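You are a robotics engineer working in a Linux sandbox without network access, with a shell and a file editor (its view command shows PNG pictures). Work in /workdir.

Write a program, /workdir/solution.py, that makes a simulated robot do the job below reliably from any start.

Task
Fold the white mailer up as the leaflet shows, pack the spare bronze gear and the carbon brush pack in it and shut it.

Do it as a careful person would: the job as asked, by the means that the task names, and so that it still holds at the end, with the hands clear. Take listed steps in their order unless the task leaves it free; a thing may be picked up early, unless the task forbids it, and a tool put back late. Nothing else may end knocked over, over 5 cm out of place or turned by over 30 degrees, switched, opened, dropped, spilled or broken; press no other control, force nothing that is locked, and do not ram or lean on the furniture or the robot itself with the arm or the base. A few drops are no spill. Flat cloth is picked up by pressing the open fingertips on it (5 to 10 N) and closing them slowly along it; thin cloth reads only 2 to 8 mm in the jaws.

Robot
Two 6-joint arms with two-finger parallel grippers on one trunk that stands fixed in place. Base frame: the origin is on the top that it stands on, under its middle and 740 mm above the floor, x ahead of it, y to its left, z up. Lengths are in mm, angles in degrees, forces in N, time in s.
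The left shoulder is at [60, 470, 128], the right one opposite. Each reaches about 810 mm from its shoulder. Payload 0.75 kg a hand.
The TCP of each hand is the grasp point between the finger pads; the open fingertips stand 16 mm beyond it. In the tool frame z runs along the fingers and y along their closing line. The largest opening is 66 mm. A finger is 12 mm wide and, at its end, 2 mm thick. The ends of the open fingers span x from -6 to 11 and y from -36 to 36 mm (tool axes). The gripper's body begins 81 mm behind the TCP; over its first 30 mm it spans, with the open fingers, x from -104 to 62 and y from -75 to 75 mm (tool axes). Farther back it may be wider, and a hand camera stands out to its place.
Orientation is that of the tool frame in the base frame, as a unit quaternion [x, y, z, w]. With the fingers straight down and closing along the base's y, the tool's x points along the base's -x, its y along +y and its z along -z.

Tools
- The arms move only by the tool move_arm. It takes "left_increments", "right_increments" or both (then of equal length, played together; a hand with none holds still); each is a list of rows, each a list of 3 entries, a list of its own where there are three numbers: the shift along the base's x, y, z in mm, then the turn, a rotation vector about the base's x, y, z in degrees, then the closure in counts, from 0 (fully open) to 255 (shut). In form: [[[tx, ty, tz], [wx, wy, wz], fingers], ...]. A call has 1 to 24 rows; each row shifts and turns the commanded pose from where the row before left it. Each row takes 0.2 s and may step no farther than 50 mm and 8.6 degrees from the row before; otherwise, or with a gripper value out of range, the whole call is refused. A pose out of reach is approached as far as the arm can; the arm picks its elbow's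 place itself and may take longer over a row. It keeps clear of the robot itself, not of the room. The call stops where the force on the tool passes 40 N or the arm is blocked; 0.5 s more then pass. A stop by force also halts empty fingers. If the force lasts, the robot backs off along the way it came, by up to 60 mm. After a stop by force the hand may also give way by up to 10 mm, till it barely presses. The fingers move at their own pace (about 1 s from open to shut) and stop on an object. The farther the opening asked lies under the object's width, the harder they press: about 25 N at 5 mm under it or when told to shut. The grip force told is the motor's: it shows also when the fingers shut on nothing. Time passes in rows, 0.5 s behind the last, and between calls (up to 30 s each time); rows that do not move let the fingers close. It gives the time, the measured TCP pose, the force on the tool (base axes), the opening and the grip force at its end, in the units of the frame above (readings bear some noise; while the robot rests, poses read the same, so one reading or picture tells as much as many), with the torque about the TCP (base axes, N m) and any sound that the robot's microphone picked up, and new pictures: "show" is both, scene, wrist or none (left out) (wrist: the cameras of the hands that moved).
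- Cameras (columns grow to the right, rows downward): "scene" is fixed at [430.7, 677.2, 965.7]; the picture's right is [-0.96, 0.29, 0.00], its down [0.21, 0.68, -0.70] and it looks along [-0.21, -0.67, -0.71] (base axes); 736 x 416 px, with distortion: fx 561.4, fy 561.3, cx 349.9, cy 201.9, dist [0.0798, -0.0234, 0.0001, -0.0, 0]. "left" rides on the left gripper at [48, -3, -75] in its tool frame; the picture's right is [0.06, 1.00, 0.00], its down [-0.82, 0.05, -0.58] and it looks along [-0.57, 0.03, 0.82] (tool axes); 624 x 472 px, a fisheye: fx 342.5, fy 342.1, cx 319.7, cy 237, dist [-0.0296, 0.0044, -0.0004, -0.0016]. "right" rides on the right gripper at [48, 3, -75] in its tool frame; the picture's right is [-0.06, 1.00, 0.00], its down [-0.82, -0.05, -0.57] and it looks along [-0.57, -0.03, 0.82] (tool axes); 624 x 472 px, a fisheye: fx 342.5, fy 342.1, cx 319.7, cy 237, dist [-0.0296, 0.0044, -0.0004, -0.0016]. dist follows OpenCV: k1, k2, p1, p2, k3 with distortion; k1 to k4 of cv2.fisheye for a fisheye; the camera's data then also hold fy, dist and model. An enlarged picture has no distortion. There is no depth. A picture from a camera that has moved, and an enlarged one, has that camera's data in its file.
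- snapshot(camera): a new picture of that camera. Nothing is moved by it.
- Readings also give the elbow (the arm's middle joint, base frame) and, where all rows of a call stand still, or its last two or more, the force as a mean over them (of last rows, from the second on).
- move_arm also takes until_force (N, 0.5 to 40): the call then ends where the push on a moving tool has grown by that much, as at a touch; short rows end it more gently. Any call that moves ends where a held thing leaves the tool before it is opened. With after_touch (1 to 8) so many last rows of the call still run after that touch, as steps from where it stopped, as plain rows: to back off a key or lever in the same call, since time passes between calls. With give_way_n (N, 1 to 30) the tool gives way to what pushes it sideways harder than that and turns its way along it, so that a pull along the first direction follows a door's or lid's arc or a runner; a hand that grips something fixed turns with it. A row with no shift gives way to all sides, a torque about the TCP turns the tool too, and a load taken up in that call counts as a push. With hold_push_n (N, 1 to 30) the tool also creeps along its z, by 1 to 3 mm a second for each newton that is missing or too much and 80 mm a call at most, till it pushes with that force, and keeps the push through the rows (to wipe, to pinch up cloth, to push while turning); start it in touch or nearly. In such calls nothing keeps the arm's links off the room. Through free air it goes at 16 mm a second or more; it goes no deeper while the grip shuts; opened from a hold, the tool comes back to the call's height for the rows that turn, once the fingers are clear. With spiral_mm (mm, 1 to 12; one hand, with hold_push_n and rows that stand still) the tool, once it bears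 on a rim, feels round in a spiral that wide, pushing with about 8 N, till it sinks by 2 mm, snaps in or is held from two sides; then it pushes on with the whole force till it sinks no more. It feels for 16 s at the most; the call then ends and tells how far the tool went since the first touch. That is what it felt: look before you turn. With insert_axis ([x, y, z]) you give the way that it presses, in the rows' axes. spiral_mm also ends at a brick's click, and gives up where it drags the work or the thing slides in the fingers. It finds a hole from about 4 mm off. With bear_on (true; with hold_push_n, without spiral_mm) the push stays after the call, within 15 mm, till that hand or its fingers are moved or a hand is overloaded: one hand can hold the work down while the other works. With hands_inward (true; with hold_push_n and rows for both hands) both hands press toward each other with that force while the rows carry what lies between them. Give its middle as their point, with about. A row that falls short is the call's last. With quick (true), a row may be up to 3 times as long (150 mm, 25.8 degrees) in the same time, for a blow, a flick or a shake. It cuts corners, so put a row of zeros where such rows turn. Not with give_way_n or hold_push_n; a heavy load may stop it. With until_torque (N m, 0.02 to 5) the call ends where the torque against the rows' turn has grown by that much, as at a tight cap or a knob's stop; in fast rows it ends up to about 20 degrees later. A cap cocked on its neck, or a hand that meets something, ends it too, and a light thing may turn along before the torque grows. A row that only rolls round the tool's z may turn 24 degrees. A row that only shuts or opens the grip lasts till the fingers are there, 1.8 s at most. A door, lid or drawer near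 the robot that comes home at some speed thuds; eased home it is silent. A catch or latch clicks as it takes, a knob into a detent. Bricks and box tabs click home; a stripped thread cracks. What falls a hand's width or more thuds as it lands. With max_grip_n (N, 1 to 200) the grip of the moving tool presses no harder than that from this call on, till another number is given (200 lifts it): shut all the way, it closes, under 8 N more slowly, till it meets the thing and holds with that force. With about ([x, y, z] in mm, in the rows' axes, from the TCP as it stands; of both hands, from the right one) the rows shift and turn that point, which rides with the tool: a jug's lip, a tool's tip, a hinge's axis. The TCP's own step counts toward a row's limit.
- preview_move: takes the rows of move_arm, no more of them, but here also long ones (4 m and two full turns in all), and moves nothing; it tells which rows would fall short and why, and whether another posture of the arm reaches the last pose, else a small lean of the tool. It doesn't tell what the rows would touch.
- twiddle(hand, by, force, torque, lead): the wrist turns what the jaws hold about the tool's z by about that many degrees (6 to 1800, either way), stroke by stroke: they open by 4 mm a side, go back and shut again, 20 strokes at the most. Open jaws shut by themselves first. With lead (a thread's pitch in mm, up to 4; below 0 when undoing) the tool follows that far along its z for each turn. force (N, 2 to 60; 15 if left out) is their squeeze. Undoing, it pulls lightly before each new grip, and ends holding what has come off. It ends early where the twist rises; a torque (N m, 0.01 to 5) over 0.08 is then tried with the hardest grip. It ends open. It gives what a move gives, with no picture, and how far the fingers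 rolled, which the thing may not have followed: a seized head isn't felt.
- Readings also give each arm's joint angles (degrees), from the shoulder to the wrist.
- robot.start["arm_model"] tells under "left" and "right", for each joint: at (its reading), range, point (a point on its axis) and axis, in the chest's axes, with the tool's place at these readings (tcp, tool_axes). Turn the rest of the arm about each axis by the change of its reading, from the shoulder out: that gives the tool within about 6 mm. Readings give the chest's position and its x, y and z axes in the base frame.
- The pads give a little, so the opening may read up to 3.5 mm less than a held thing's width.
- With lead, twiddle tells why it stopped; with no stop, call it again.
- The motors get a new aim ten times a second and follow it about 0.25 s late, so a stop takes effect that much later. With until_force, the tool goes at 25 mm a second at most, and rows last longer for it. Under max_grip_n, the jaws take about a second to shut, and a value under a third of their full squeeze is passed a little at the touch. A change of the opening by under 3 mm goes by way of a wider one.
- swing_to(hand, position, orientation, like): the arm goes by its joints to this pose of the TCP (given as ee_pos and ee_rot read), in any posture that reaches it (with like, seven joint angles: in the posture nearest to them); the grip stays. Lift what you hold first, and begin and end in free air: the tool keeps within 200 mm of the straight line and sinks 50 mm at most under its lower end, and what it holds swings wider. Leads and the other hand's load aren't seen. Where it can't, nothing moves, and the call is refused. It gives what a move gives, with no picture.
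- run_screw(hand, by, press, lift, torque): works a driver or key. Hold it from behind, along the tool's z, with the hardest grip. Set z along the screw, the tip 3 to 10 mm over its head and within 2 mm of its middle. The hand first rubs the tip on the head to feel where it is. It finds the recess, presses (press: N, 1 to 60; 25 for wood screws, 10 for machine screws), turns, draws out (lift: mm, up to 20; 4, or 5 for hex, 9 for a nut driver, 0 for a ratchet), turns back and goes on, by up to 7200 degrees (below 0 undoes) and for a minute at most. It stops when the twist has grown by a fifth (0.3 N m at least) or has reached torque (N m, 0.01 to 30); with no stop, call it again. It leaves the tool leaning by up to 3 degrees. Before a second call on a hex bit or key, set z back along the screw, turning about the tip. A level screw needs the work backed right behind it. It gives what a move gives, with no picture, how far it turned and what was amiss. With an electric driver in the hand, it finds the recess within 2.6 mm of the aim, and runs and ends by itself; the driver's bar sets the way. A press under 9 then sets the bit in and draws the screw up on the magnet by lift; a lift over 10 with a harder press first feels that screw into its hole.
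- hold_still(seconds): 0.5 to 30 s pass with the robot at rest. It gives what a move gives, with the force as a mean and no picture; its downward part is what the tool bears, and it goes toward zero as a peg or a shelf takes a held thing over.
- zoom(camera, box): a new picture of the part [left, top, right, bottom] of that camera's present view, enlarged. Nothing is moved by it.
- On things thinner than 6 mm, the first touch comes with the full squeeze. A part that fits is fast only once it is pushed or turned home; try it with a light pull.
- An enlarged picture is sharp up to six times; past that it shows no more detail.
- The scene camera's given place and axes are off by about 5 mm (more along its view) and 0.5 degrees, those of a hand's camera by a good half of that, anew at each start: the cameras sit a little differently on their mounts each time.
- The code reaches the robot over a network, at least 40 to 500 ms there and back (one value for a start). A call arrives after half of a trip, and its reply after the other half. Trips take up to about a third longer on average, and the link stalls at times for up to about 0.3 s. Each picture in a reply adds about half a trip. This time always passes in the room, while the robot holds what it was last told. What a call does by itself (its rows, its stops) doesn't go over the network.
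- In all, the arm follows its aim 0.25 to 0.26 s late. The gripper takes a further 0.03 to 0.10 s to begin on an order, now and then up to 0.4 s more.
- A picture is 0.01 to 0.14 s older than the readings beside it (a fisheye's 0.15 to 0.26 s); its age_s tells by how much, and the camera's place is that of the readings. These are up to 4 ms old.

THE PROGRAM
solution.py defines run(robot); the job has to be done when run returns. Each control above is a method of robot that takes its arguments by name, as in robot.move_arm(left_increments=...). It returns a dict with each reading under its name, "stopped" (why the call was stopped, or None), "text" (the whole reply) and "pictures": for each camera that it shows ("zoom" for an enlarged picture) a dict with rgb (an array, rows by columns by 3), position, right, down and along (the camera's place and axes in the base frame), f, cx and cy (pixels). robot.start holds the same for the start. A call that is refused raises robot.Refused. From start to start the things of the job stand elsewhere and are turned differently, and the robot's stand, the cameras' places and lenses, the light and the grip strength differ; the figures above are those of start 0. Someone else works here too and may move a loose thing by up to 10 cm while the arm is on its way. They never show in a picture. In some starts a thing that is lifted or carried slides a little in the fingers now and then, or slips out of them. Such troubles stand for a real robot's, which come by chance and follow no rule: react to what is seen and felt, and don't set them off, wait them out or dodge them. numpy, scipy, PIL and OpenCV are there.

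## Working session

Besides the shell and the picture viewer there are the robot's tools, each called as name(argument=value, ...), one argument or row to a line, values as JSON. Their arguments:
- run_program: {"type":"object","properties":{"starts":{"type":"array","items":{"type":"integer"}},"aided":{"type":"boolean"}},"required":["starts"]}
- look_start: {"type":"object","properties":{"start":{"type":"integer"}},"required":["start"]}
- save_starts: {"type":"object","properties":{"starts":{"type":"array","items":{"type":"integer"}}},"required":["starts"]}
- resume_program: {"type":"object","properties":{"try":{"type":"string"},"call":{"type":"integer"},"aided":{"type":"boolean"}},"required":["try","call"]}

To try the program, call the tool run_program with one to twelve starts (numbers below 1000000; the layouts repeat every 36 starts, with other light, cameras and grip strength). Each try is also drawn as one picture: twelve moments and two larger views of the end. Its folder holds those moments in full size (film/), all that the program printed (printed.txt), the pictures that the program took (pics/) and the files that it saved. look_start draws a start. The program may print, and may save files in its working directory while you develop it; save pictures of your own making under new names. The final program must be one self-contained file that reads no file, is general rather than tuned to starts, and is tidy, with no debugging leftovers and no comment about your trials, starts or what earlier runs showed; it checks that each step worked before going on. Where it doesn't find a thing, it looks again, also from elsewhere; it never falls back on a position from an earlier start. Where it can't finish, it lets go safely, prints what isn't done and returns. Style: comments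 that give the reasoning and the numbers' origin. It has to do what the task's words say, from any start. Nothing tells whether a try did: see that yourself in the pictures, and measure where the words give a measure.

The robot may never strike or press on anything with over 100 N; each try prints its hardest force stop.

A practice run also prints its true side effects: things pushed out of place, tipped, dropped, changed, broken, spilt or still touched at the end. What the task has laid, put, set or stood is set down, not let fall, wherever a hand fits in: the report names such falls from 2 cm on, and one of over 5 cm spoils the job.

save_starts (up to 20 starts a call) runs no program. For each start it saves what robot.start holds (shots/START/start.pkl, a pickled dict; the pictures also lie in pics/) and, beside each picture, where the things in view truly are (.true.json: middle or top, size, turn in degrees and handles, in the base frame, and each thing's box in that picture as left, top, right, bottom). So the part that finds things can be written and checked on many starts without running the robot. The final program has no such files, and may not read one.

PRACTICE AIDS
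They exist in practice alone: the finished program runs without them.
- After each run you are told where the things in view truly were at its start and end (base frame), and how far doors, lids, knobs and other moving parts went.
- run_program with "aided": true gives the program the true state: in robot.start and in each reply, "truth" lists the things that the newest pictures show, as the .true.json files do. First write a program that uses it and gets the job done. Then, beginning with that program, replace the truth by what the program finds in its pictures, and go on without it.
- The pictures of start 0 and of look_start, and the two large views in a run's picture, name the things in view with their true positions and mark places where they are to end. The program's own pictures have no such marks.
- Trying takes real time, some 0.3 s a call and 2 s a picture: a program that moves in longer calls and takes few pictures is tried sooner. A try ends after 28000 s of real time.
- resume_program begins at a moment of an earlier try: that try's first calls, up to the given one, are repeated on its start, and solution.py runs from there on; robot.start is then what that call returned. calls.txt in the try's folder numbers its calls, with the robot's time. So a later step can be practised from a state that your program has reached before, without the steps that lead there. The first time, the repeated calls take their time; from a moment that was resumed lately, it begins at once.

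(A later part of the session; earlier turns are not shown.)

```bash
cd /workdir; cat src/70_walls.py
```

```text
# ---------------------------------------------------------------- front and back wall, ears
def look_over(rig, doubts=()):
    """Both hands look at the mailer from beside its ends."""
    rig.move(frame=squared_up(rig), **{hand: Aim((170 * s, 0, 110), leaning(hand, 20, 0, 90), OPEN) for hand, s in SIDE.items()})
    locate(rig, *HANDS, doubts=doubts)


def look_in(rig, doubts=()):
    """Both hands look at the half-made box from its front corners."""
    rig.move(**{hand: Aim((160 * s, -20, 95), leaning(hand, 25, 0, 45), OPEN) for hand, s in SIDE.items()})
    locate(rig, *HANDS, doubts=doubts)


def dragging_point(rig, hand):
    """Where a hand can press on the flat blank: on the end flap, unless the mast or its own shoulder is too near."""
    (M, origin), s = rig.tracker.frame(), SIDE[hand]
    for u, v in ((170, 28), (125, 10), (103, -72)):
        point = origin + M @ (u * s, v, 0)
        if np.linalg.norm(point) > 150 and np.linalg.norm((point - rig.arms[hand].points[0])[:2]) > 245:
            break
    return u * s, v


def drag(rig, place, slack=1.0):
    """Slide the blank to this place under a fingertip at each end."""
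    for _ in range(5):
        start = rig.tracker.x[PLACE].copy()
        way = np.array(place) - start
        if np.all(np.abs(way) < slack * np.array([4, 10, np.radians(2)])):
            return
        aims = {hand: pressing(dragging_point(rig, hand), leaning(hand, 15, 0, 90), 7) for hand in HANDS}
        rig.move(**{hand: a[0] for hand, a in aims.items()})
        rig.move(step=5, **{hand: a[1:] for hand, a in aims.items()})
        before = [rig.local(hand)[0] for hand in HANDS]
        paths = {}
        for hand, a in aims.items():
            path = paths[hand] = [a[2].moved(*rig.tracker.frame(start + t * way)) for t in np.linspace(0, 1, 7)]
            for aim, last in zip(path[1:], path):
                aim.force += 0.35 * 7 * unit(aim.tip - last.tip + 1e-6)     # the table's friction
        rig.move(step=12, frame=BASE, **paths)
        after = [rig.arms[hand].pose()[0] for hand in HANDS]
        yaw = np.arctan2(*(after[0] - after[1])[1::-1]) - np.arctan2(*(before[0] - before[1])[1::-1])
        middle = np.mean(after, 0) - turn(EZ, yaw) @ np.mean(before, 0)
        rig.tracker.put(middle[0], middle[1], yaw, 4, 1.5)
        for hand in HANDS:
            rig.goal[hand].tip[:2] = rig.arms[hand].pose()[0][:2]
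        lift(rig, 30, *HANDS)
        look_over(rig)
    raise Trouble('the blank could not be slid into place')


def raise_front_wall(rig):
    """The front wall juts out over the table's edge, so a finger gets under it. Bent over as far as it goes,
    it springs back to nearly upright."""
    shallow = pointing(spin(EX, 33) @ (-sind(12), 0, cosd(12)), -EX)
    holder = leaning('left', 33, 0, -90)
    wall = Flap('front', (-42, -106.2), (0, 1), 57.2, 2.6)
    rig.move(right=lower_finger((-42, -112, 65), shallow), left=[Aim((100, 20, 80), leaning('left', 25, 0, 0), SHUT), Aim((15, 33, 30), holder)])
    hold_down(rig, 'left', (15, 33), holder, 15)
    rig.tracker.may_have_slid(1.5, .5)
    locate(rig, 'right')
    below = rig.tracker.angles()['front'] - 11
    rig.move(step=14, right=wall.path(shallow, (below + 40, -12), (below + 15, -12), (below, -9)))
    rig.move(step=7, touch=HANDS, right=wall.path(shallow, (below, 7)) + wall.sweep(shallow, *[(a, 10) for a in range(0, 46, 9) if a > below]))
    rig.move(right=wall.sweep(shallow, *[(a, 12) for a in (60, 75, 90, 110, 130)]), step=14, touch=HANDS)
    wall.stiffness = 2.0
    rig.move(right=wall.sweep(shallow, (145, 12), (160, 12), (170, 12)), step=8, touch=HANDS)
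    rig.move(right=wall.path(shallow, *[(a, 12) for a in (150, 125, 100, 75, 60)], (60, -25)), step=25)
    rig.tracker.expect(5, **{'front': 77, 'front ear+': -18, 'front ear-': -18})
    rig.tracker.may_have_slid(2, 1)
    lift(rig, 90, *HANDS)
    rig.move(left=Aim((150, 0, 100), leaning('left', 25, 0, 0), OPEN))


def raise_back_wall(rig):
    """The back wall has no free edge: lift it by the lid's wing, then press on it from behind."""
    holder = leaning('left', 33, 0, 90)
    steep, shallow = leaning('right', 15, 0, 90), pointing(spin(EX, 18) @ (-sind(33), 0, cosd(33)), EY)
    wing = Flap('wing-', (-120, 162), (1, 0), 48.4, 0.8)
    rig.move(left=Aim((70, 150, 90), holder, SHUT), right=lower_finger((-124, 162, 60), steep))
    hold_down(rig, 'left', (50, 162), holder, 15)
    get_under(rig, 'right', wing, steep, shallow)

    rig.move(step=8, touch=HANDS, right=[by_finger(on_panel('wing-', (u, 162, 0), **{'wing-': a}), shallow, w, -EX)
                                        for u, a, w in ((-110, 40, 55), (-107, 48, 35))] + [at_wing(0, 14)])
    if rig.grip('right', SHUT) < 0.9:       # one layer of card reads about 2 mm
        raise Trouble('the wing is not between the fingers')
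    checkpoint(rig, 'bw')  # DEV
    swing_lid(rig)


def at_wing(back, opening=0.0, out=0.0):
    """The right hand at its wing, leaning outward; the wing's own crease makes up the difference."""
    along = -spin(EX, 0.6 * max(0, back - 100)) @ leaning('right', 42, -25, 0)[:, 2]
    bend = np.degrees(np.arctan2(along @ spin(EX, back) @ EZ, -along[0]))
    R, t = panel_poses({'back': back, 'wing-': bend})['wing-']
    return Aim(R @ (-106, 162, CARD / 2) + t + out * along, tool_axes(-along, R[:, 2]), closure(opening))


def behind_wall(back, u=-60, off=1.0, push=0.0):
    """The right hand's shut fingertips behind the back wall, with the hand kept behind the lid."""
    lean, toward, v = (np.interp(back, (60, 100, 125, 150), values)
                       for values in ((64, 48, 30, 14), (48, 68, 80, 90), (128, 116, 97, 96)))
    R = pointing(-leaning('right', lean, toward, 0)[:, 2], -EX)
    return Aim(on_panel('back', (u, v, -off), back=back), R, SHUT, push * spin(EX, back) @ EZ)


def draw_in(rig):
    """Once the lid is past the mast's foot, slide the blank in so far that it will stand on the table by itself."""
    way = (rig.edge - 38 - rig.tracker.x[0]) * EX
    if way[0] < 0:
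        left, right, before = rig.goal['left'], rig.goal['right'], rig.arms['left'].pose()[0]
        pull = left.force + 0.35 * left.force[2] * EX                       # the table's friction
        rig.move(frame=BASE, step=8, touch=HANDS, right=[Aim(right.tip + t * way, right.R) for t in (0, 1, 1)],
                 left=[Aim(left.tip + t * way, left.R, force=force) for t, force in ((0, pull), (1, pull), (1, left.force))])
        rig.tracker.x[:2] += (rig.arms['left'].pose()[0] - before)[:2]
        rig.tracker.may_have_slid(3, 2)


def swing_lid(rig):
    holder = leaning('left', 35, -50, 90)
    lift(rig, 25, 'left')
    rig.move(left=Aim((62, 20, 30), holder))
    hold_down(rig, 'left', (62, 20), holder, 15)
    rig.move(step=18, touch=HANDS, right=[at_wing(a) for a in range(10, 41, 10)])
    draw_in(rig)
    rig.move(step=18, touch=HANDS, right=[at_wing(a) for a in (50, 60, 70, 80, 87, 75, 60, 50, 42)])
    rig.ease('right')
    lift(rig, 40, 'left')
    holder = leaning('left', 30, 0, 0)
    rig.move(left=[Aim((140, 0, 50), leaning('left', 33, 0, 80)), Aim((185, 14, 35), holder, closure(50))])
    hold_down(rig, 'left', (185, 14), holder, 16, closure(50))
    rig.move(step=18, touch=HANDS, right=[at_wing(a) for a in range(55, 146, 10)])
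    rig.move(step=25, right=[at_wing(a) for a in (130, 115, 100, 85, 70)] + [at_wing(70, 30), at_wing(70, 45, 50)])
    rig.tracker.expect(6, **{'back': 67, 'wing-': 15})
    rig.tracker.expect(4, lid=0)
    rig.tracker.may_have_slid(3, 1.5)
    checkpoint(rig, 'bv')  # DEV
    rig.move(right=[Aim((-190, 70, 130), leaning('right', 15, 0, 90)), Aim((-190, 80, 110), leaning('right', 15, 90, 10), OPEN)])
    rig.look('right')
    rig.move(right=[behind_wall(110, -190, 50), behind_wall(80, -180, 30), behind_wall(60, -160, 10), behind_wall(60, -60, 10)])
    rig.move(step=10, touch=HANDS, right=[behind_wall(a, push=min(1.5, (a - 60) / 30)) for a in range(65, 136, 10)])
    checkpoint(rig, 'bu')  # DEV
    rig.move(step=6, touch=HANDS, right=[behind_wall(a, push=f) for a, f in ((143, 4), (149, 10), (153, 19))])
    rig.move(step=15, right=[behind_wall(a) for a in (148, 135, 120, 105, 90, 75)] + [behind_wall(72, -170, 15)])
    rig.tracker.expect(5, **{'back': 77, 'back ear+': -11, 'back ear-': -11})
    rig.tracker.may_have_slid(3, 2)
    rig.move(right=[behind_wall(110, -190, 50), Aim((-190, 80, 110), leaning('right', 15, 90, 10))])
    lift(rig, 90, 'left')


def hold_far_end(rig, hand):
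    """Hold the blank by its flat end flap, out of the other hand's way; two fingertips keep it from turning."""
    R, at = leaning(hand, 35, 0, 0), (115 * SIDE[hand], -3)
    rig.move(**{hand: Aim(flat(at, 0) - 70 * R[:, 2], R, closure(54))})
    hold_down(rig, hand, at, R, 15, closure(54))


# The hand's lean, its direction and that of its camera as an ear goes round: its rail must pass the lid's wing.
EAR_TILTS = {'back': ((46, 46, 46, 35, 38), (-15, -30, -45, -58, -55), (28, 18, 45, 62, 72)),
             'front': ((36, 36, 35, 33, 31), (-22, -22, -18, -12, 0), (95, 95, 95, 95, 95))}


def at_ear(hand, wall, wall_angle, angle, off=4.0, out=35.0, up=9.0, push=False):
    """Shut fingertips low on an ear's outer face: pushed higher up, it would tip its wall instead of folding."""
    s, ear = SIDE[hand], wall + ' ear' + SIGN[hand]
    hand_axes = leaning(hand, *(np.interp(angle, (-8, 20, 60, 100, 150), values) for values in EAR_TILTS[wall]))
    R, t = panel_poses({wall: wall_angle, ear: angle})[ear]
    point = R @ (s * (80 + out), (49 + up) * (1 if wall == 'back' else -1), -off) + t
    point[2] = max(point[2], 9)             # or the slanting fingertip's corner would catch on the table
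    return Aim(point, hand_axes, SHUT, push * R[:, 2] * 1.3 * bending(max(angle, 0)) / out)


def fold_ear(rig, hand, wall):
    """Sweep an ear nearly against its wall; it springs back to a little short of square."""
    ear = wall + ' ear' + SIGN[hand]
    w, e = (rig.tracker.angles()[name] for name in (wall, ear))
    start = at_ear(hand, wall, w, e, off=34 if wall == 'back' else 22, up=14)
    away = SIDE[hand] * 35 * EX
    rig.move(**{hand: [Aim(start.tip + away + 40 * EZ, start.R, SHUT), Aim(start.tip + away, start.R)]})
    rig.move(step=12, **{hand: start})
    rig.move(step=10, touch=HANDS, **{hand: [at_ear(hand, wall, w + 2, a, push=True) for a in np.linspace(e, 150 if wall == 'back' else 164, 12)]})
    back = [at_ear(hand, wall, w, a) for a in (125, 100, 75, 55)]
    rig.move(step=20, **{hand: back + [Aim(back[-1].tip + away + 30 * EZ, back[-1].R)]})
    rig.tracker.expect(7, **{ear: 85})
    rig.tracker.expect(5, **{wall: w - 7})
    rig.tracker.may_have_slid(2, 1)


def right_front_wall(rig):
    """Folding its ears has bent the front wall out by some 20 degrees. Pushed upright once, it leans like the back wall again."""
    R = leaning('left', 36, -55, 95)

    def at(angle, off=6.0, push=0.0):
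        return Aim(on_panel('front', (12, -88, -off), front=angle), R, SHUT, push * EY)

    start = at(52, 14)
    rig.move(left=[Aim((110, -115, 70), R), Aim(start.tip + (0, -8, 45), R), start])
    rig.move(step=8, touch=HANDS, left=[at(angle, push=push) for angle, push in ((65, 0), (78, 1), (90, 2))])
    rig.move(step=20, left=[at(75), at(62, 10), Aim((40, -110, 80), R), Aim((140, -70, 95), R)])
    rig.tracker.expect(4, front=71)


def lying(hand, edge, opening, push=0.0, lean=57):
    """Slanting fingers laid across an upright edge at the hand's end, turned so that the hand clears the wing."""
    R = leaning(hand, lean, 0, 0)
    under = cosd(19) * R[:, 0] + sind(19) * R[:, 2]         # the fingers' lower side; they taper by 19 degrees
    R = spin(under, 20 * SIDE[hand]) @ R
    return Aim(edge + 22 * R[:, 2] - 13 * R[:, 0], R, closure(min(66, opening)), -push * EZ)


def on_ears(hand, front, back, above=0.0, push=0.0):
    """One finger on the sloping top edge of each folded ear, with the walls at these angles."""
    a, b = (on_panel(wall + ' ear' + SIGN[hand], (114 * SIDE[hand], s * 94.2, CARD / 2),
                     **{wall: angle, wall + ' ear' + SIGN[hand]: 88})
            for wall, angle, s in (('front', front, -1), ('back', back, 1)))
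    return lying(hand, (a + b) / 2 + above * EZ, cosd(20) * (b[1] - a[1]) - 12, push)


def brace_walls(rig, hand):
    """Pressed down and drawn together, the ears pull both walls upright, and their tips hold the blank down."""
    walls = np.array([rig.tracker.angles()[name] for name in ('front', 'back')])
    over = on_ears(hand, *walls, 15)
    rig.move(**{hand: [Aim(over.tip - 45 * over.R[:, 2] - 5 * EZ, over.R, over.grip), over]})
    rig.move(step=4, touch=HANDS, **{hand: [on_ears(hand, *walls, 0, 3)]
                                     + [on_ears(hand, *(walls + t * (92 - walls)), 0, 6) for t in np.linspace(0, 1, 6)]
                                     + [on_ears(hand, 92, 92, 0, 15)]})
    rig.tracker.expect(3, front=86, back=86)
    rig.tracker.may_have_slid(2, 1)
    if abs(rig.lag(hand)[1]) > 5:
        raise Trouble('a finger has slipped off its ear')


def withdraw(rig, hand):
    """Lift slanting fingers off what they lie on, and draw them back."""
    lift(rig, rig.goal[hand].tip[2] + 25, hand)
    rig.move(**{hand: Aim((150 * SIDE[hand], -20, 95), leaning(hand, 25, 0, 45), OPEN)})
```

```bash
cd /workdir; cat src/90_job.py src/75_hems.py
```

```text
# ---------------------------------------------------------------- the job
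# Places (x, y, yaw) for the blank, midway between the arms: where the lid can rise past the mast's foot
# (50 mm round the origin), and where both arms reach all of the box.
BACK_PLACE, BOX_PLACE = (303, 5, np.pi / 2), (215, 5, np.pi / 2)
WALLS = [any_angle(wall, 0, 100) for wall in ('front', 'back')]
STANDING = [any_angle(wall, 50, 90, 10) for wall in ('front', 'back')]
LID = [any_angle('lid', -20, 100), any_angle('flap', -20, 140), any_angle('wing+', -20, 140), any_angle('wing-', -20, 140)]


def front_place(rig):
    """Where 22 mm of the front wall jut out; at a far edge, nearer to the right arm, or that couldn't reach."""
    return rig.edge - 84, -0.6 * max(0, rig.edge - 325), np.pi / 2


def ears(hand):
    return [any_angle(wall + ' ear' + SIGN[hand], -40, 140) for wall in ('back', 'front')]


def within(rig, low, high, *names):
    return all(low <= rig.tracker.angles()[name] <= high for name in names)


def let_go(rig):
    """After a mishap: take the load off, set a carried part down, open a little, draw back and go out to the sides."""
    def tolerate(action, *arguments, **more):
        try:
            action(*arguments, **more)
        except Trouble:
            pass

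    for hand in HANDS:
        rig.ease(hand)
    if rig.carrying and holds(rig):
        goal = rig.goal['right']
        tolerate(rig.move, frame=BASE, step=6, options={'until_force': 12}, right=Aim(flat(goal.tip, GRIP_HEIGHT), goal.R))
    rig.carrying = False
    for hand in sorted(HANDS, key=lambda hand: -rig.goal[hand].tip[2]):         # the lower hand holds the box
        goal, grip = rig.goal[hand], closure(min(66, rig.arms[hand].width + 14))
        tolerate(rig.move, frame=BASE, step=15, **{hand: [Aim(goal.tip + 2 * EZ, goal.R, grip),
                                                          Aim(goal.tip + 6 * EZ - 75 * goal.R[:, 2], goal.R)]})
        tip, R = rig.local(hand)
        out = np.array([SIDE[hand] * max(190, SIDE[hand] * tip[0]), tip[1], max(tip[2], 90)])
        tolerate(rig.move, **{hand: [Aim(out, R), Aim(out, leaning(hand, 20, 0, 60))]})
    rig.tracker.may_have_slid(8, 3)


def see_to(rig, what, action, look, doubts, done, tries=2):
    """Do a step, look at the creases that it may have changed, and do it again as long as it hasn't worked."""
    for _ in range(tries):
        try:
            action()
        except Trouble as trouble:
            print(f'{what}: {trouble}')
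            log('NOTE', what, trouble)  # DEV
            let_go(rig)
        look(rig, doubts)
        checkpoint(rig, what.replace('the ', '').replace(' ', '_'))  # DEV
        if done():
            return
    raise Trouble(f'{what} has not worked')


def get_ready(rig):
    find_blank(rig)
    if abs(rig.tracker.x[2] - np.pi / 2) > 1.2:
        raise Trouble('the blank lies the wrong way round')
    calibrate(rig)
    find_table_edge(rig)
    see_to(rig, 'making room', lambda: clear_away(rig, [front_place(rig), BACK_PLACE, BOX_PLACE]), look_over, [], lambda: len(rig.places) == 2)


def raise_walls(rig):
    def front():
        drag(rig, front_place(rig))
        checkpoint(rig, 'F')  # DEV
        raise_front_wall(rig)

    def back():
        drag(rig, BACK_PLACE)
        checkpoint(rig, 'B')  # DEV
        raise_back_wall(rig)

    see_to(rig, 'the front wall', front, look_over, WALLS[:1], lambda: within(rig, 64, 100, 'front'))
    see_to(rig, 'the back wall', back, look_over, [WALLS[1], LID[0], LID[3]], lambda: within(rig, 64, 100, 'back'))


def fold_ears(rig, hand):
    def open_ears():
        return [wall for wall in ('back', 'front') if not within(rig, 72, 180, wall + ' ear' + SIGN[hand])]

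    def fold():
        drag(rig, BOX_PLACE, 3)
        hold_far_end(rig, OTHER[hand])
        for wall in open_ears():
            fold_ear(rig, hand, wall)
        if hand == 'left':
            right_front_wall(rig)
        lift(rig, 40, OTHER[hand])

    see_to(rig, f'the {hand} ears', fold, look_in, STANDING + ears(hand) + [LID[2 if hand == 'left' else 3]], lambda: not open_ears())


def roll_side_wall(rig, hand):
    other, hem = OTHER[hand], Hem(rig, hand)

    def roll():
        rig.clicks = 0
        rig.move(**{hand: lower_finger((207 * SIDE[hand], -20, 60), hem.axes(15, 0))})
        if hand == 'right':
            brace_walls(rig, other)
        else:
            Hem(rig, other).hold()
        if rig.tracker.angles()[hem.names[1]] < 45:
            hem.grasp()
            hem.break_top()
        hem.roll()
        hem.latch()
        withdraw(rig, other)

    states = [dict(zip(hem.names, angles)) for angles in
              ((0, 0, 0), (8, 3, 25), (30, 5, 30), (50, 5, 30), (48, 65, -10), (55, 55, 55), (70, 60, 80), Hem.LATCHED)]
    see_to(rig, f'the {hand} side wall', roll, look_in, [states] + STANDING, hem.stands)


def pack_parts(rig):
    for part in PARTS:
        see_to(rig, f'the {part.name}', lambda: pack(rig, part), look_for_parts, [], lambda: in_box(rig, part))


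def shut_box(rig):
    see_to(rig, 'the wings', lambda: fold_wings(rig), look_in, LID,
           lambda: within(rig, 78, 125, 'wing+', 'wing-') and within(rig, 50, 100, 'flap'))
    sprung = [{'lid': lid, 'flap': 65} for lid in range(0, 61, 15)]
    see_to(rig, 'the lid', lambda: shut_lid(rig), look_in, [sprung + [{'lid': 78, 'flap': 95}, {'lid': 91, 'flap': 88}]],
           lambda: within(rig, 85, 100, 'lid'))
    rig.move(frame=BASE, **{hand: overlooking(hand) for hand in HANDS})


STEPS = (('find the things', get_ready),
         ('raise the front and back wall', raise_walls),
         ('fold the ears in', lambda rig: [fold_ears(rig, hand) for hand in ('right', 'left')]),
         ('roll the side walls over', lambda rig: [roll_side_wall(rig, hand) for hand in ('right', 'left')]),
         ('pack the gear and the brush pack', pack_parts),
         ('shut the lid', shut_box))


def run(robot):
    rig = Rig(robot)
    for i, (_, step) in enumerate(STEPS):
        try:
            step(rig)
        except (Trouble, robot.Refused) as trouble:
            print(f'Stopped: {trouble}. Not done:', '; '.join(name for name, _ in STEPS[i:]))
            log('Trouble', trouble)  # DEV
            let_go(rig)
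            return
    print('The mailer is folded, packed and shut.')
    log('NOTE done')  # DEV


# ---------------------------------------------------------------- side walls
class Hem:
    """One side wall (outer wall, narrow top, inner wall with its tab) and the hand that rolls it over."""
    V = -22
    LATCHED = 89.5, 86, 93

    def __init__(self, rig, hand):
        self.rig, self.hand, self.s = rig, hand, SIDE[hand]
        self.names = [part + SIGN[hand] for part in ('outer', 'top', 'inner')]

    def axes(self, lean, tilt=10):
        """Tilted toward the front, the hand's small camera stays clear of the standing lid and its wing."""
        return leaning(self.hand, lean, 0, 90) @ spin(EY, tilt)

    def point(self, angles, along, z=CARD / 2):
        """The point of the inner wall that lies this far from its crease."""
        return on_panel(self.names[2], (self.s * (148.1 + along), self.V, z), **dict(zip(self.names, angles)))

    def move(self, step, *aims, **more):
        return self.rig.move(step=step, touch=HANDS, **{self.hand: list(aims)}, **more)

    def held(self, *angles, strut=0.0):
        """The inner wall between the jaws, pushed along the outer wall toward the floor's crease."""
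        push = strut * np.array([-self.s * cosd(angles[0]), 0, -sind(angles[0])])
        return Aim(self.point(angles, 13), self.axes(90 - sum(angles)), SHUT, push)

    def grasp(self):
        flap = Flap(self.names[2], (202.7 * self.s, self.V - 3), (-self.s, 0), 57, 1.0, behind=self.names[:2])
        get_under(self.rig, self.hand, flap, self.axes(15, 0), self.axes(33, 0))
        R = self.axes(35)
        self.move(10, *[by_finger(self.point((o, 3, i), along, 0), R, opening, self.s * EX)
                        for o, i, along, opening in ((6, 38, 44, 66), (9, 42, 35, 52), (10, 42, 24, 38), (10, 42, 14, 24))])
        self.move(4, Aim(self.point((12, 3, 40), 13), R, closure(14)))
        if self.rig.grip(self.hand, SHUT) < 0.9:
            raise Trouble('the inner wall is not between the fingers')

    def reach(self):
        """How far the fingertips are from the floor's crease."""
        return np.linalg.norm((self.rig.local(self.hand)[0] - (83.3 * self.s, 0, CARD / 2))[::2])

    def break_top(self):
        """Left to itself, the inner crease takes all the bend. Pushed end-on, the narrow top buckles instead."""
        self.move(12, self.held(35, 5, 40), self.held(65, 3, 25), self.held(96, 0, 10))
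        checkpoint(self.rig, 'g' + self.hand[0])  # DEV
        self.move(12, self.held(70, 8, 35), self.held(54, 12, 56, strut=3))
        self.move(6, self.held(54, 14, 58, strut=7))
        start = self.reach()
        for newton in (11, 14, 16, 18, 20):
            self.move(3, self.held(54, 20, 54, strut=newton))
            log('   r', round(self.reach() - start, 1))  # DEV
            if self.reach() < start - 8:
                break
        checkpoint(self.rig, 'h' + self.hand[0])  # DEV
        self.move(12, self.held(50, 85, -5), self.held(45, 65, 0))
        R, point = self.axes(-18), self.point((45, 65, 0), 13)
        self.rig.move(step=20, **{self.hand: [Aim(point - back * R[:, 2], R, closure(opening))
                                              for back, opening in ((0, 25), (20, 50), (55, 62))]})

    def outer(self, u, z, opening, lean):
        return by_finger(np.array([self.s * u, self.V, z]), self.axes(lean), opening, self.s * EX)

    def astride(self, height, top, inner, along):
        """One fingertip on the upright outer wall, the other on the back of the inner wall."""
        a, b = np.array([85.3 * self.s, self.V, height]), self.point((90, top, inner), along, -.5)
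        lean = np.degrees(np.arctan2(b[2] - a[2], abs(b[0] - a[0])))
        return Aim((a + b) / 2, self.axes(lean), closure(np.linalg.norm(b - a)))

    def roll(self):
        """The outer finger stands the wall up while the inner one rolls the inner wall over the ears and down."""
        self.rig.clicks = 0
        self.rig.move(step=25, **{self.hand: [self.outer(175, 125, 62, 5), self.outer(205, 100, 62, 20), self.outer(200, 45, 62, 33)]})
        self.move(10, self.outer(160, 45, 62, 33), self.outer(118, 44, 49, 33))
        self.move(10, self.outer(100, 44, 47, 33), self.outer(85.3, 44, 47, 31))
        self.move(7, self.astride(40, 70, 45, 36))
        self.move(7, self.astride(30, 78, 58, 40))
        checkpoint(self.rig, 'o' + self.hand[0])  # DEV
        self.move(7, self.astride(17, 86, 72, 47))
        checkpoint(self.rig, 'p' + self.hand[0])  # DEV
        self.move(4, Aim((77.5 * self.s, self.V, 13), self.axes(0), closure(17)))

    def latch(self):
        """Pinched against the ears, the tab stands over its slot, and a little drag downward sends it home."""
        for path in ([(9, 13), (7, 11), (7, 8)], [(13, 13), (13, 22), (6, 22), (6, 14)]):
            if not self.rig.clicks:
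                self.move(4, *[Aim((78 * self.s, self.V, z), self.axes(0), closure(w)) for w, z in path])
        self.move(10, *[Aim((80 * self.s, self.V, z), self.axes(0), closure(w)) for w, z in ((14, 14), (30, 18), (45, 80))])
        self.rig.tracker.expect(1, **dict(zip(self.names, self.LATCHED)))
        self.rig.tracker.may_have_slid(3, 1.5)

    def stands(self):
        """The tab clicks as it latches. Else the pictures must tell: an unlatched wall springs back to about 55 degrees."""
        tracker = self.rig.tracker
        outer, _, inner = (tracker.angles()[name] for name in self.names)
        if not (self.rig.clicks or self.hand in self.rig.witnesses and 72 < outer < 100 and inner > 70):
            return False
        tracker.expect(.5, **dict(zip(self.names, self.LATCHED)), **{wall + ' ear' + SIGN[self.hand]: 89.5 for wall in ('front', 'back')})
        return True

    def hold(self):
        """Hold the box down by this finished wall."""
        top = np.array([80 * self.s, -5, 61.5])
        over = lying(self.hand, top + 15 * EZ, 45, lean=66)
        self.rig.move(**{self.hand: [Aim(over.tip - 20 * over.R[:, 2] + 10 * EZ, over.R, over.grip), over]})
        self.move(5, lying(self.hand, top + 2 * EZ, 45, lean=66), lying(self.hand, top, 45, 15, 66))
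```

```bash
cd /workdir; cat src/60_moves.py src/50_rig.py src/20_mailer.py
```

```text
# ---------------------------------------------------------------- ways to handle card
def flat(point, z=0.0):
    return np.array([point[0], point[1], z], float)


SIDE = {'left': 1, 'right': -1}             # the end of the mailer (sign of u) that each hand works at
SIGN = {'left': '+', 'right': '-'}
OTHER = {'left': 'right', 'right': 'left'}
BASE = np.eye(3), np.zeros(3)


def compass(degrees):
    return np.array([cosd(degrees), sind(degrees), 0.0])


def pointing(back, camera):
    """Tool axes with the wrist in the direction back from the fingertips, and the hand's camera on that side."""
    return tool_axes(-unit(back), np.cross(-unit(back), camera))


def leaning(hand, lean, toward, camera):
    """Tool axes by compass directions: 0 is outward at the hand's own end of the mailer, 90 is toward the lid."""
    mirror = np.array([SIDE[hand], 1, 1])
    return pointing(mirror * (sind(lean) * compass(toward) + cosd(lean) * EZ), mirror * compass(camera))


def closure(opening):
    return 255 * (1 - opening / 66)


def on_panel(name, point, **angles):
    """Where a point of the flat blank lies at these crease angles."""
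    R, t = panel_poses(angles)[name]
    return R @ np.asarray(point, float) + t


def finger_offset(R, opening=66.0):
    """From the fingertips' middle to the lowest point of the lower fingertip's pad."""
    return -opening / 2 * np.sign(R[2, 1]) * R[:, 1] - 5.5 * np.clip(R[2, 0] / .15, -1, 1) * R[:, 0]


def lower_finger(point, R, force=(0, 0, 0)):
    """The aim that puts the lower of the open fingertips at a point."""
    return Aim(np.asarray(point, float) - finger_offset(R), R, OPEN, force)


def pressing(point, R, newton, grip=SHUT):
    """The aims that bring the fingertips down on card that lies on the table: over it, near it, pressing."""
    low = CARD + 5 * abs(R[2, 0])           # a tilted fingertip meets the card with its corner
    return [Aim(flat(point, low + up), R, grip, -force * EZ) for up, force in ((15, 0), (2, 0), (0, newton))]


def hold_down(rig, hand, point, R, newton=10.0, grip=SHUT):
    over, *down = pressing(point, R, newton, grip)
    rig.move(**{hand: over})
    rig.move(step=5, **{hand: down})


def lift(rig, height, *hands):
    """Take the load off these hands, then raise their fingertips straight up to this height."""
    goals = {hand: rig.goal[hand] for hand in hands}
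    rig.move(frame=BASE, **{hand: [Aim(g.tip + EZ, g.R), Aim(flat(g.tip, max(height, g.tip[2] + 2)), g.R)]
                            for hand, g in goals.items()})


def bending(angle):
    """The springy part of a first bend (degrees); the rest of it stays in the crease."""
    return min(angle, 6.3 + 0.45 * angle)


class Flap:
    """A flap that lies on the table, and the fingertip's places about its crease."""

    def __init__(self, name, edge, inward, radius, stiffness, behind=()):
        self.name, self.edge, self.inward, self.behind = name, flat(edge), flat(inward), behind
        self.radius, self.stiffness = radius, stiffness         # mm from the crease; N mm per degree
        self.crease = self.edge + radius * self.inward

    def gap(self, rig):
        """How high the edge stands, as far as is known."""
        return on_panel(self.name, self.edge, **rig.tracker.angles())[2]

    def look(self, rig, hand):
        """See what bend the flap has kept. The creases behind its own may have taken some of it."""
        guesses = ((0, 0, 0), (2, 15, 0), (3, 13, 10), (3, 3, 22), (8, 10, 30)) if self.behind else ((0,), (15,), (30,))
        rig.tracker.may_have_slid(1, .3)
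        read_creases(rig.tracker, {hand: rig.picture(hand)}, [[dict(zip((*self.behind, self.name), g)) for g in guesses]], .4)

    def point(self, angle, past):
        """A point at this angle about the crease, so many mm past the flap's edge."""
        return self.crease + (self.radius - past) * (sind(angle) * EZ - cosd(angle) * self.inward)

    def path(self, R, *places):
        return [lower_finger(self.point(angle, past), R) for angle, past in places]

    def sweep(self, R, *places, strut=0.0):
        """The same with the push that the crease asks for, and one of strut newtons toward the crease."""
        return [lower_finger(self.point(a, past), R, self.stiffness * bending(a) / (self.radius - past)
                             * (cosd(a) * EZ + sind(a) * self.inward)
                             + strut * (cosd(a) * self.inward - sind(a) * EZ)) for a, past in places]


def catch_edge(rig, hand, flap, R, out):
    """Bring the outer of the open fingers to bear on a flat flap's cut edge, and lift that edge a little.

    The fingertip is set on the table and strained toward the edge. As the load comes off, it slides up to the edge.
    """
    rig.move(**{hand: lower_finger(flap.point(0, -out) + 8 * EZ, R)})
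    flap.crease[2] = 0
    rig.move(step=4, touch=[hand], **{hand: [lower_finger(flap.point(0, -out) + z * EZ, R) for z in (3, 1, -1.5)]})
    flap.crease[2] = np.clip((rig.local(hand)[0] + finger_offset(R))[2], -1, 2.5)
    rig.move(step=8, touch=[hand], **{hand: [lower_finger(flap.point(0, past) - EZ, R) for past in (-out, 0, 4)]})
    rig.move(step=8, touch=[hand], **{hand: [lower_finger(flap.point(0, 4.5) + z * EZ, R) for z in (-.6, -.3, 0, .5, 1.5, 4, 7)]})


def get_under(rig, hand, flap, steep, shallow):
    """Get the outer of the open fingers under a flat flap; it ends there, with the flap at about 30 degrees.

    The fingertip, set on the table, bears on the cut edge, and friction takes the edge up with it. The crease
    keeps some of that bend, so the next pass finds a gap, and the edge lies on the finger's pad.
    """
    beside = lower_finger(flap.point(0, -8) + 14 * EZ, steep)
    rig.move(**{hand: beside})
    rig.tracker.may_have_slid(2, 1)
    locate(rig, hand, share=.5)
    for out in (3, 4, 2, 5, 3):
        if flap.gap(rig) < 8:
            catch_edge(rig, hand, flap, steep, out)
            arc = flap.sweep(steep, (7, 0), strut=4) + flap.sweep(steep, *[(a, 0) for a in range(12, 62, 7)], strut=7)
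            end = 85 if flap.behind else 61         # shared among three creases, a small bend springs back entirely
            arc += flap.sweep(steep, *[(a, 0) for a in range(69, end + 1, 8)], strut=4)
            rig.move(step=8, touch=[hand], **{hand: arc})
            rig.move(step=16, **{hand: flap.path(steep, *[(a, -14) for a in range(end - 15, 15, -25)]) + [beside]})
            flap.look(rig, hand)
        if flap.gap(rig) < 8:
            continue
        rig.move(step=14, **{hand: flap.path(shallow, (5, -9))})
        rig.move(step=7, touch=[hand], **{hand: flap.path(shallow, (4, 0), (5, 7)) + flap.sweep(shallow, (14, 8), (24, 8), (32, 8))})
        if rig.lag(hand) @ flap.inward < 5:         # a fingertip that has met the cut edge stays some 9 mm behind
            return
        rig.move(step=16, **{hand: flap.path(shallow, (25, -14)) + [beside]})
        flap.look(rig, hand)
    raise Trouble('a flap could not be lifted off the table')


def by_finger(point, R, opening, toward):
    """The aim that puts one fingertip at a point: the one that lies toward that direction."""
    return Aim(point - opening / 2 * R[:, 1] * np.sign(R[:, 1] @ toward), R, closure(opening))


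# ---------------------------------------------------------------- moving
OPEN, SHUT = 0, 255


class Trouble(Exception):
    """A step can't be done or didn't work."""


class Aim:
    """A point of a hand's path: fingertips' middle, tool axes, closure (None: as before), push (N)."""

    def __init__(self, tip, R, grip=None, force=(0, 0, 0)):
        self.tip, self.R, self.grip, self.force = np.array(tip, float), R, grip, np.array(force, float)

    def moved(self, M, origin):
        return Aim(origin + M @ self.tip, M @ self.R, self.grip, M @ self.force)

    def toward(self, other, t):
        return Aim(self.tip + t * (other.tip - self.tip), exp_rot(t * log_rot(other.R @ self.R.T)) @ self.R,
                   other.grip, self.force + t * (other.force - self.force))


class Rig:
    """Moves the hands along paths given in the mailer's frame, and takes pictures into the tracker."""
    carrying = settled = False
    clicks = 0
    witnesses = ()                          # the cameras that agreed at the last look
    edge = None                             # the x at which the table ends

    def __init__(self, robot):
        self.robot, self.reply = robot, robot.start
        self.arms = {hand: Arm(robot.start, hand) for hand in HANDS}
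        self.tracker = Tracker(self.arms)
        self.places = {}                    # where the loose parts were last seen: name -> x, y, yaw
        self.goal = {hand: Aim(*arm.pose(), OPEN) for hand, arm in self.arms.items()}     # base frame

    def call(self, tool, **arguments):
        self.reply = getattr(self.robot, tool)(**arguments)
        self.settled = tool != 'move_arm'
        self.clicks += sum('click' in line for line in self.reply['text'].split('\n') if line.startswith('heard'))
        if 'left_ee_pos' in self.reply:
            for arm in self.arms.values():
                arm.read(self.reply)
        debug_call(self, tool)  # DEV
        return self.reply

    def local(self, hand):
        """Where a hand truly is, in the mailer's frame."""
        (M, origin), (tip, R) = self.tracker.frame(), self.arms[hand].pose()
        return M.T @ (tip - origin), M.T @ R

    def lag(self, hand):
        """How far a hand has stayed behind its aim, in the mailer's axes."""
        return self.tracker.frame()[0].T @ (self.goal[hand].tip - self.arms[hand].pose()[0])

    def move(self, step=30.0, touch=(), frame=None, options=None, **paths):
        """left, right: an Aim or a list of them, passed together. step is the longest shift of a row.

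        touch names the hands that may end up pressing on something without having been told to push.
        """
        M, origin = frame or self.tracker.frame()
        paths = {hand: path if isinstance(path, list) else [path] for hand, path in paths.items()}
        plan, at = {hand: [] for hand in paths}, {hand: self.goal[hand] for hand in paths}
        count = max(map(len, paths.values()))
        for i in range(count):
            ends, rows = {}, 1.0
            for hand, path in paths.items():
                end = ends[hand] = path[min(i, len(path) - 1)].moved(M, origin)
                end.grip = at[hand].grip if end.grip is None else end.grip
                rows = max(rows, np.linalg.norm(end.tip - at[hand].tip) / step,
                           np.linalg.norm(end.force - at[hand].force) / 4,
                           np.degrees(np.linalg.norm(log_rot(end.R @ at[hand].R.T))) / min(7.0, 0.7 * step))
            rows = int(np.ceil(rows - 1e-6))
            shares = list(np.arange(1, rows + 1) / rows)
            if i == count - 1 and step > 12 and rows > 1:
                shares[-1:] = [1 - 0.3 / rows, 1.0]                 # ease out, or the joints overshoot
            for hand in paths:
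                plan[hand] += [at[hand].toward(ends[hand], t) for t in shares]
            at = ends
        for hand, steps in plan.items():
            arm = self.arms[hand]
            q = arm.aim
            for i, aim in enumerate(steps):
                q = arm.solve(aim.tip, aim.R, q)
                if q is None:
                    raise Trouble(f'the {hand} hand cannot reach {np.round(aim.tip)}')
                steps[i] = (q + arm.give(q, aim.force), aim.grip)
        self.play(plan, at, touch, options)

    def play(self, plan, ends, touch=(), options=None):
        """Send joint paths as rows. A stop on the way is Trouble: it also takes the load off a holding hand."""
        first, stops, count = 0, 0, len(next(iter(plan.values())))
        while first < count:
            rows = {hand + '_increments': [self.arms[hand].row(*s) for s in steps[first:first + 24]]
                    for hand, steps in plan.items()}
            reply = self.call('move_arm', **rows, **(options or {}))
            why = reply['stopped'] or ''
            if 'held thing' in why and not self.carrying:
                # Card that gives way between the jaws looks like a lost load to the robot: go on from that row.
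                first += int(re.search(r'stopped in row (\d+)', reply['text']).group(1))
                for hand, arm in self.arms.items():
                    plan.setdefault(hand, [(arm.aim, arm.grip)] * count)
                    arm.restart(hanging=not self.goal[hand].force.any())
                stops += 1
                first = min(first, count - 1) if stops < 4 else first
            elif why or any('out of reach' in key for key in reply):
                for hand, arm in self.arms.items():     # a stop sets the commands to where the hands are
                    if hand in plan or why:
                        arm.restart(hanging='force' not in why)
                        self.goal[hand] = Aim(*arm.pose(), arm.grip)
                debug_move(self, plan)  # DEV
                raise Trouble(why or 'a pose was out of reach')
            else:
                first += 24
        for hand in ends:
            self.goal[hand] = ends[hand]
            if hand not in touch and not ends[hand].force.any():
                self.arms[hand].trim(0.6)
        debug_move(self, plan)  # DEV

    def grip(self, hand, closure, newton=200, rows=1):
        """Move the jaws alone; returns the opening."""
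        self.arms[hand].grip = self.goal[hand].grip = closure
        self.call('move_arm', max_grip_n=newton, **{hand + '_increments': [[[0] * 3, [0] * 3, closure]] * rows})
        debug_move(self, [hand])  # DEV
        return self.arms[hand].width

    def ease(self, hand):
        """Stop pressing without moving: the command goes to where the joints stand."""
        arm = self.arms[hand]
        arm.aim, arm.side = arm.q.copy(), np.zeros(6)
        self.goal[hand] = Aim(*arm.pose(), arm.grip)
        self.call('move_arm', **{hand + '_increments': [arm.row(arm.q, arm.grip)]})
        debug_move(self, [hand])  # DEV

    def picture(self, source):
        if not self.settled:
            self.call('hold_still', seconds=0.7)        # right after a move, pictures lag behind the readings
        cam = Camera(self.call('snapshot', camera=source)['pictures'][source])
        if source != 'scene':
            cam.q = self.arms[source].q.copy()
        debug_picture(self, cam, source)  # DEV
        return cam

    def look(self, *sources, share=0.6):
        return [self.tracker.update(self.picture(source), source, share) for source in sources]


# ---------------------------------------------------------------- the mailer
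# Mailer frame: origin under the floor's middle, u along the long side, v toward the lid, z up.
# The outline was measured on rectified pictures of the flat blank (mm).
CARD = 3.0


def make_panels():
    """name -> (parent, point on the crease, crease axis, outline, indices of the outline's sides that are no cut)."""
    def flip(points, su, sv=1):
        return [(su * u, sv * v) for u, v in points]

    notch = [(10.6, -106.2), (9, -100.7), (4.5, -96.5)]
    corner = [(66.8, 200.7), (66.8, 230.5), (65.2, 238), (60.6, 244.8), (53.5, 249.4), (46, 251)]
    ear = [(80, 52), (120.3, 52), (124.3, 56), (124.3, 88), (99.6, 102.8), (80, 104)]
    wing = [(72, 109), (80, 110), (88, 113.5), (95, 118), (103.8, 126.3), (112, 136.5), (120, 149), (120, 176),
            (72, 193.6)]
    panels = {
        'floor': (None, (0, 0), (1, 0), [(83.3, 49), (-83.3, 49), (-83.3, -49), (83.3, -49)], (0, 1, 2, 3)),
        'front': ('floor', (0, -49), (-1, 0), [(80, -49), (-80, -49), (-80, -106.2)] + flip(notch, -1)
                  + [(0, -95.5)] + notch[::-1] + [(80, -106.2)], (0, 1, 10)),
        'back': ('floor', (0, 49), (1, 0), [(79.7, 49), (79.7, 107), (-79.7, 107), (-79.7, 49)], (0, 1, 2, 3)),
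        'lid': ('back', (0, 107), (1, 0), [(72, 107), (72, 200.7), (-72, 200.7), (-72, 107)], (0, 1, 2, 3)),
        'flap': ('lid', (0, 200.7), (1, 0), corner + flip(corner, -1)[::-1], (11,)),
    }
    for s, k in ((1, '+'), (-1, '-')):
        axis = (0, -s)
        panels.update({
            'front ear' + k: ('front', (80 * s, 0), axis, flip(ear, s, -1), (5,)),
            'back ear' + k: ('back', (80 * s, 0), axis, flip(ear, s), (5,)),
            'outer' + k: ('floor', (83.3 * s, 0), axis,
                          flip([(83.3, 50), (83.3, -50), (141.3, -50), (141.3, 50)], s), (0, 2)),
            'top' + k: ('outer' + k, (141.3 * s, 0), axis,
                        flip([(141.3, 45.7), (141.3, -45.7), (148.1, -45.4), (148.1, 45.4)], s), (0, 2)),
            'inner' + k: ('top' + k, (148.1 * s, 0), axis,
                          flip([(148.1, 45.4), (148.1, -45.4), (202.7, -42.7), (202.7, -11), (202.7, 11),
                                (202.7, 42.7)], s), (0, 3)),
            'wing' + k: ('lid', (71.6 * s, 0), axis, flip(wing, s), (8,)),
        })
    return {name: (parent, np.array([*at, CARD / 2]), np.array([*axis, 0.0]), np.array(outline, float), joined)
            for name, (parent, at, axis, outline, joined) in panels.items()}


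PANELS = make_panels()
HINGES = list(PANELS)[1:]
SLOTS = [np.array([(73.9 * s, 10.9), (78.4 * s, 10.9), (78.4 * s, -10.9), (73.9 * s, -10.9)]) for s in (1, -1)]


def panel_poses(angles):
    """name -> (R, t) that carries a point of the flat blank to its place at these crease angles (degrees)."""
    poses = {'floor': (np.eye(3), np.zeros(3))}
    for name in HINGES:
        parent, at, axis = PANELS[name][:3]
        Rp, tp = poses[parent]
        R = spin(axis, angles.get(name, 0.0))
        poses[name] = (Rp @ R, Rp @ (at - R @ at) + tp)
    return poses


def outline_samples(outline, skip=(), hole=False, gap=4.0):
    """Rows (u, v, outward normal) every few mm along an outline."""
    after = np.roll(outline, -1, 0)
    sense = np.sign(np.sum(outline[:, 0] * after[:, 1] - outline[:, 1] * after[:, 0])) * (-1 if hole else 1)
    rows = []
    for i, (a, b) in enumerate(zip(outline, after)):
        length = np.linalg.norm(b - a)
        if i not in skip and length >= gap:
            n = int(length / gap)
            rows += [[*(a + (b - a) * (k + .5) / n), sense * (b - a)[1] / length, -sense * (b - a)[0] / length]
                     for k in range(n)]
    return np.array(rows).reshape(-1, 4)


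CUT_EDGES = {name: outline_samples(panel[3], panel[4]) for name, panel in PANELS.items()}
CUT_EDGES['floor'] = np.vstack([outline_samples(slot, hole=True) for slot in SLOTS])


def crease_samples(name):
    """Points along a panel's own crease, and the way from there into the panel."""
    _, at, axis, outline, _ = PANELS[name]
    into = np.cross(EZ, axis)
    near = np.abs((outline - at[:2]) @ into[:2]) < 1
    along = (outline[near] - at[:2]) @ axis[:2]
    return at + np.arange(along.min() + 4, along.max() - 3, 4)[:, None] * axis, into


CREASE_LINES = {name: crease_samples(name) for name in HINGES}
```

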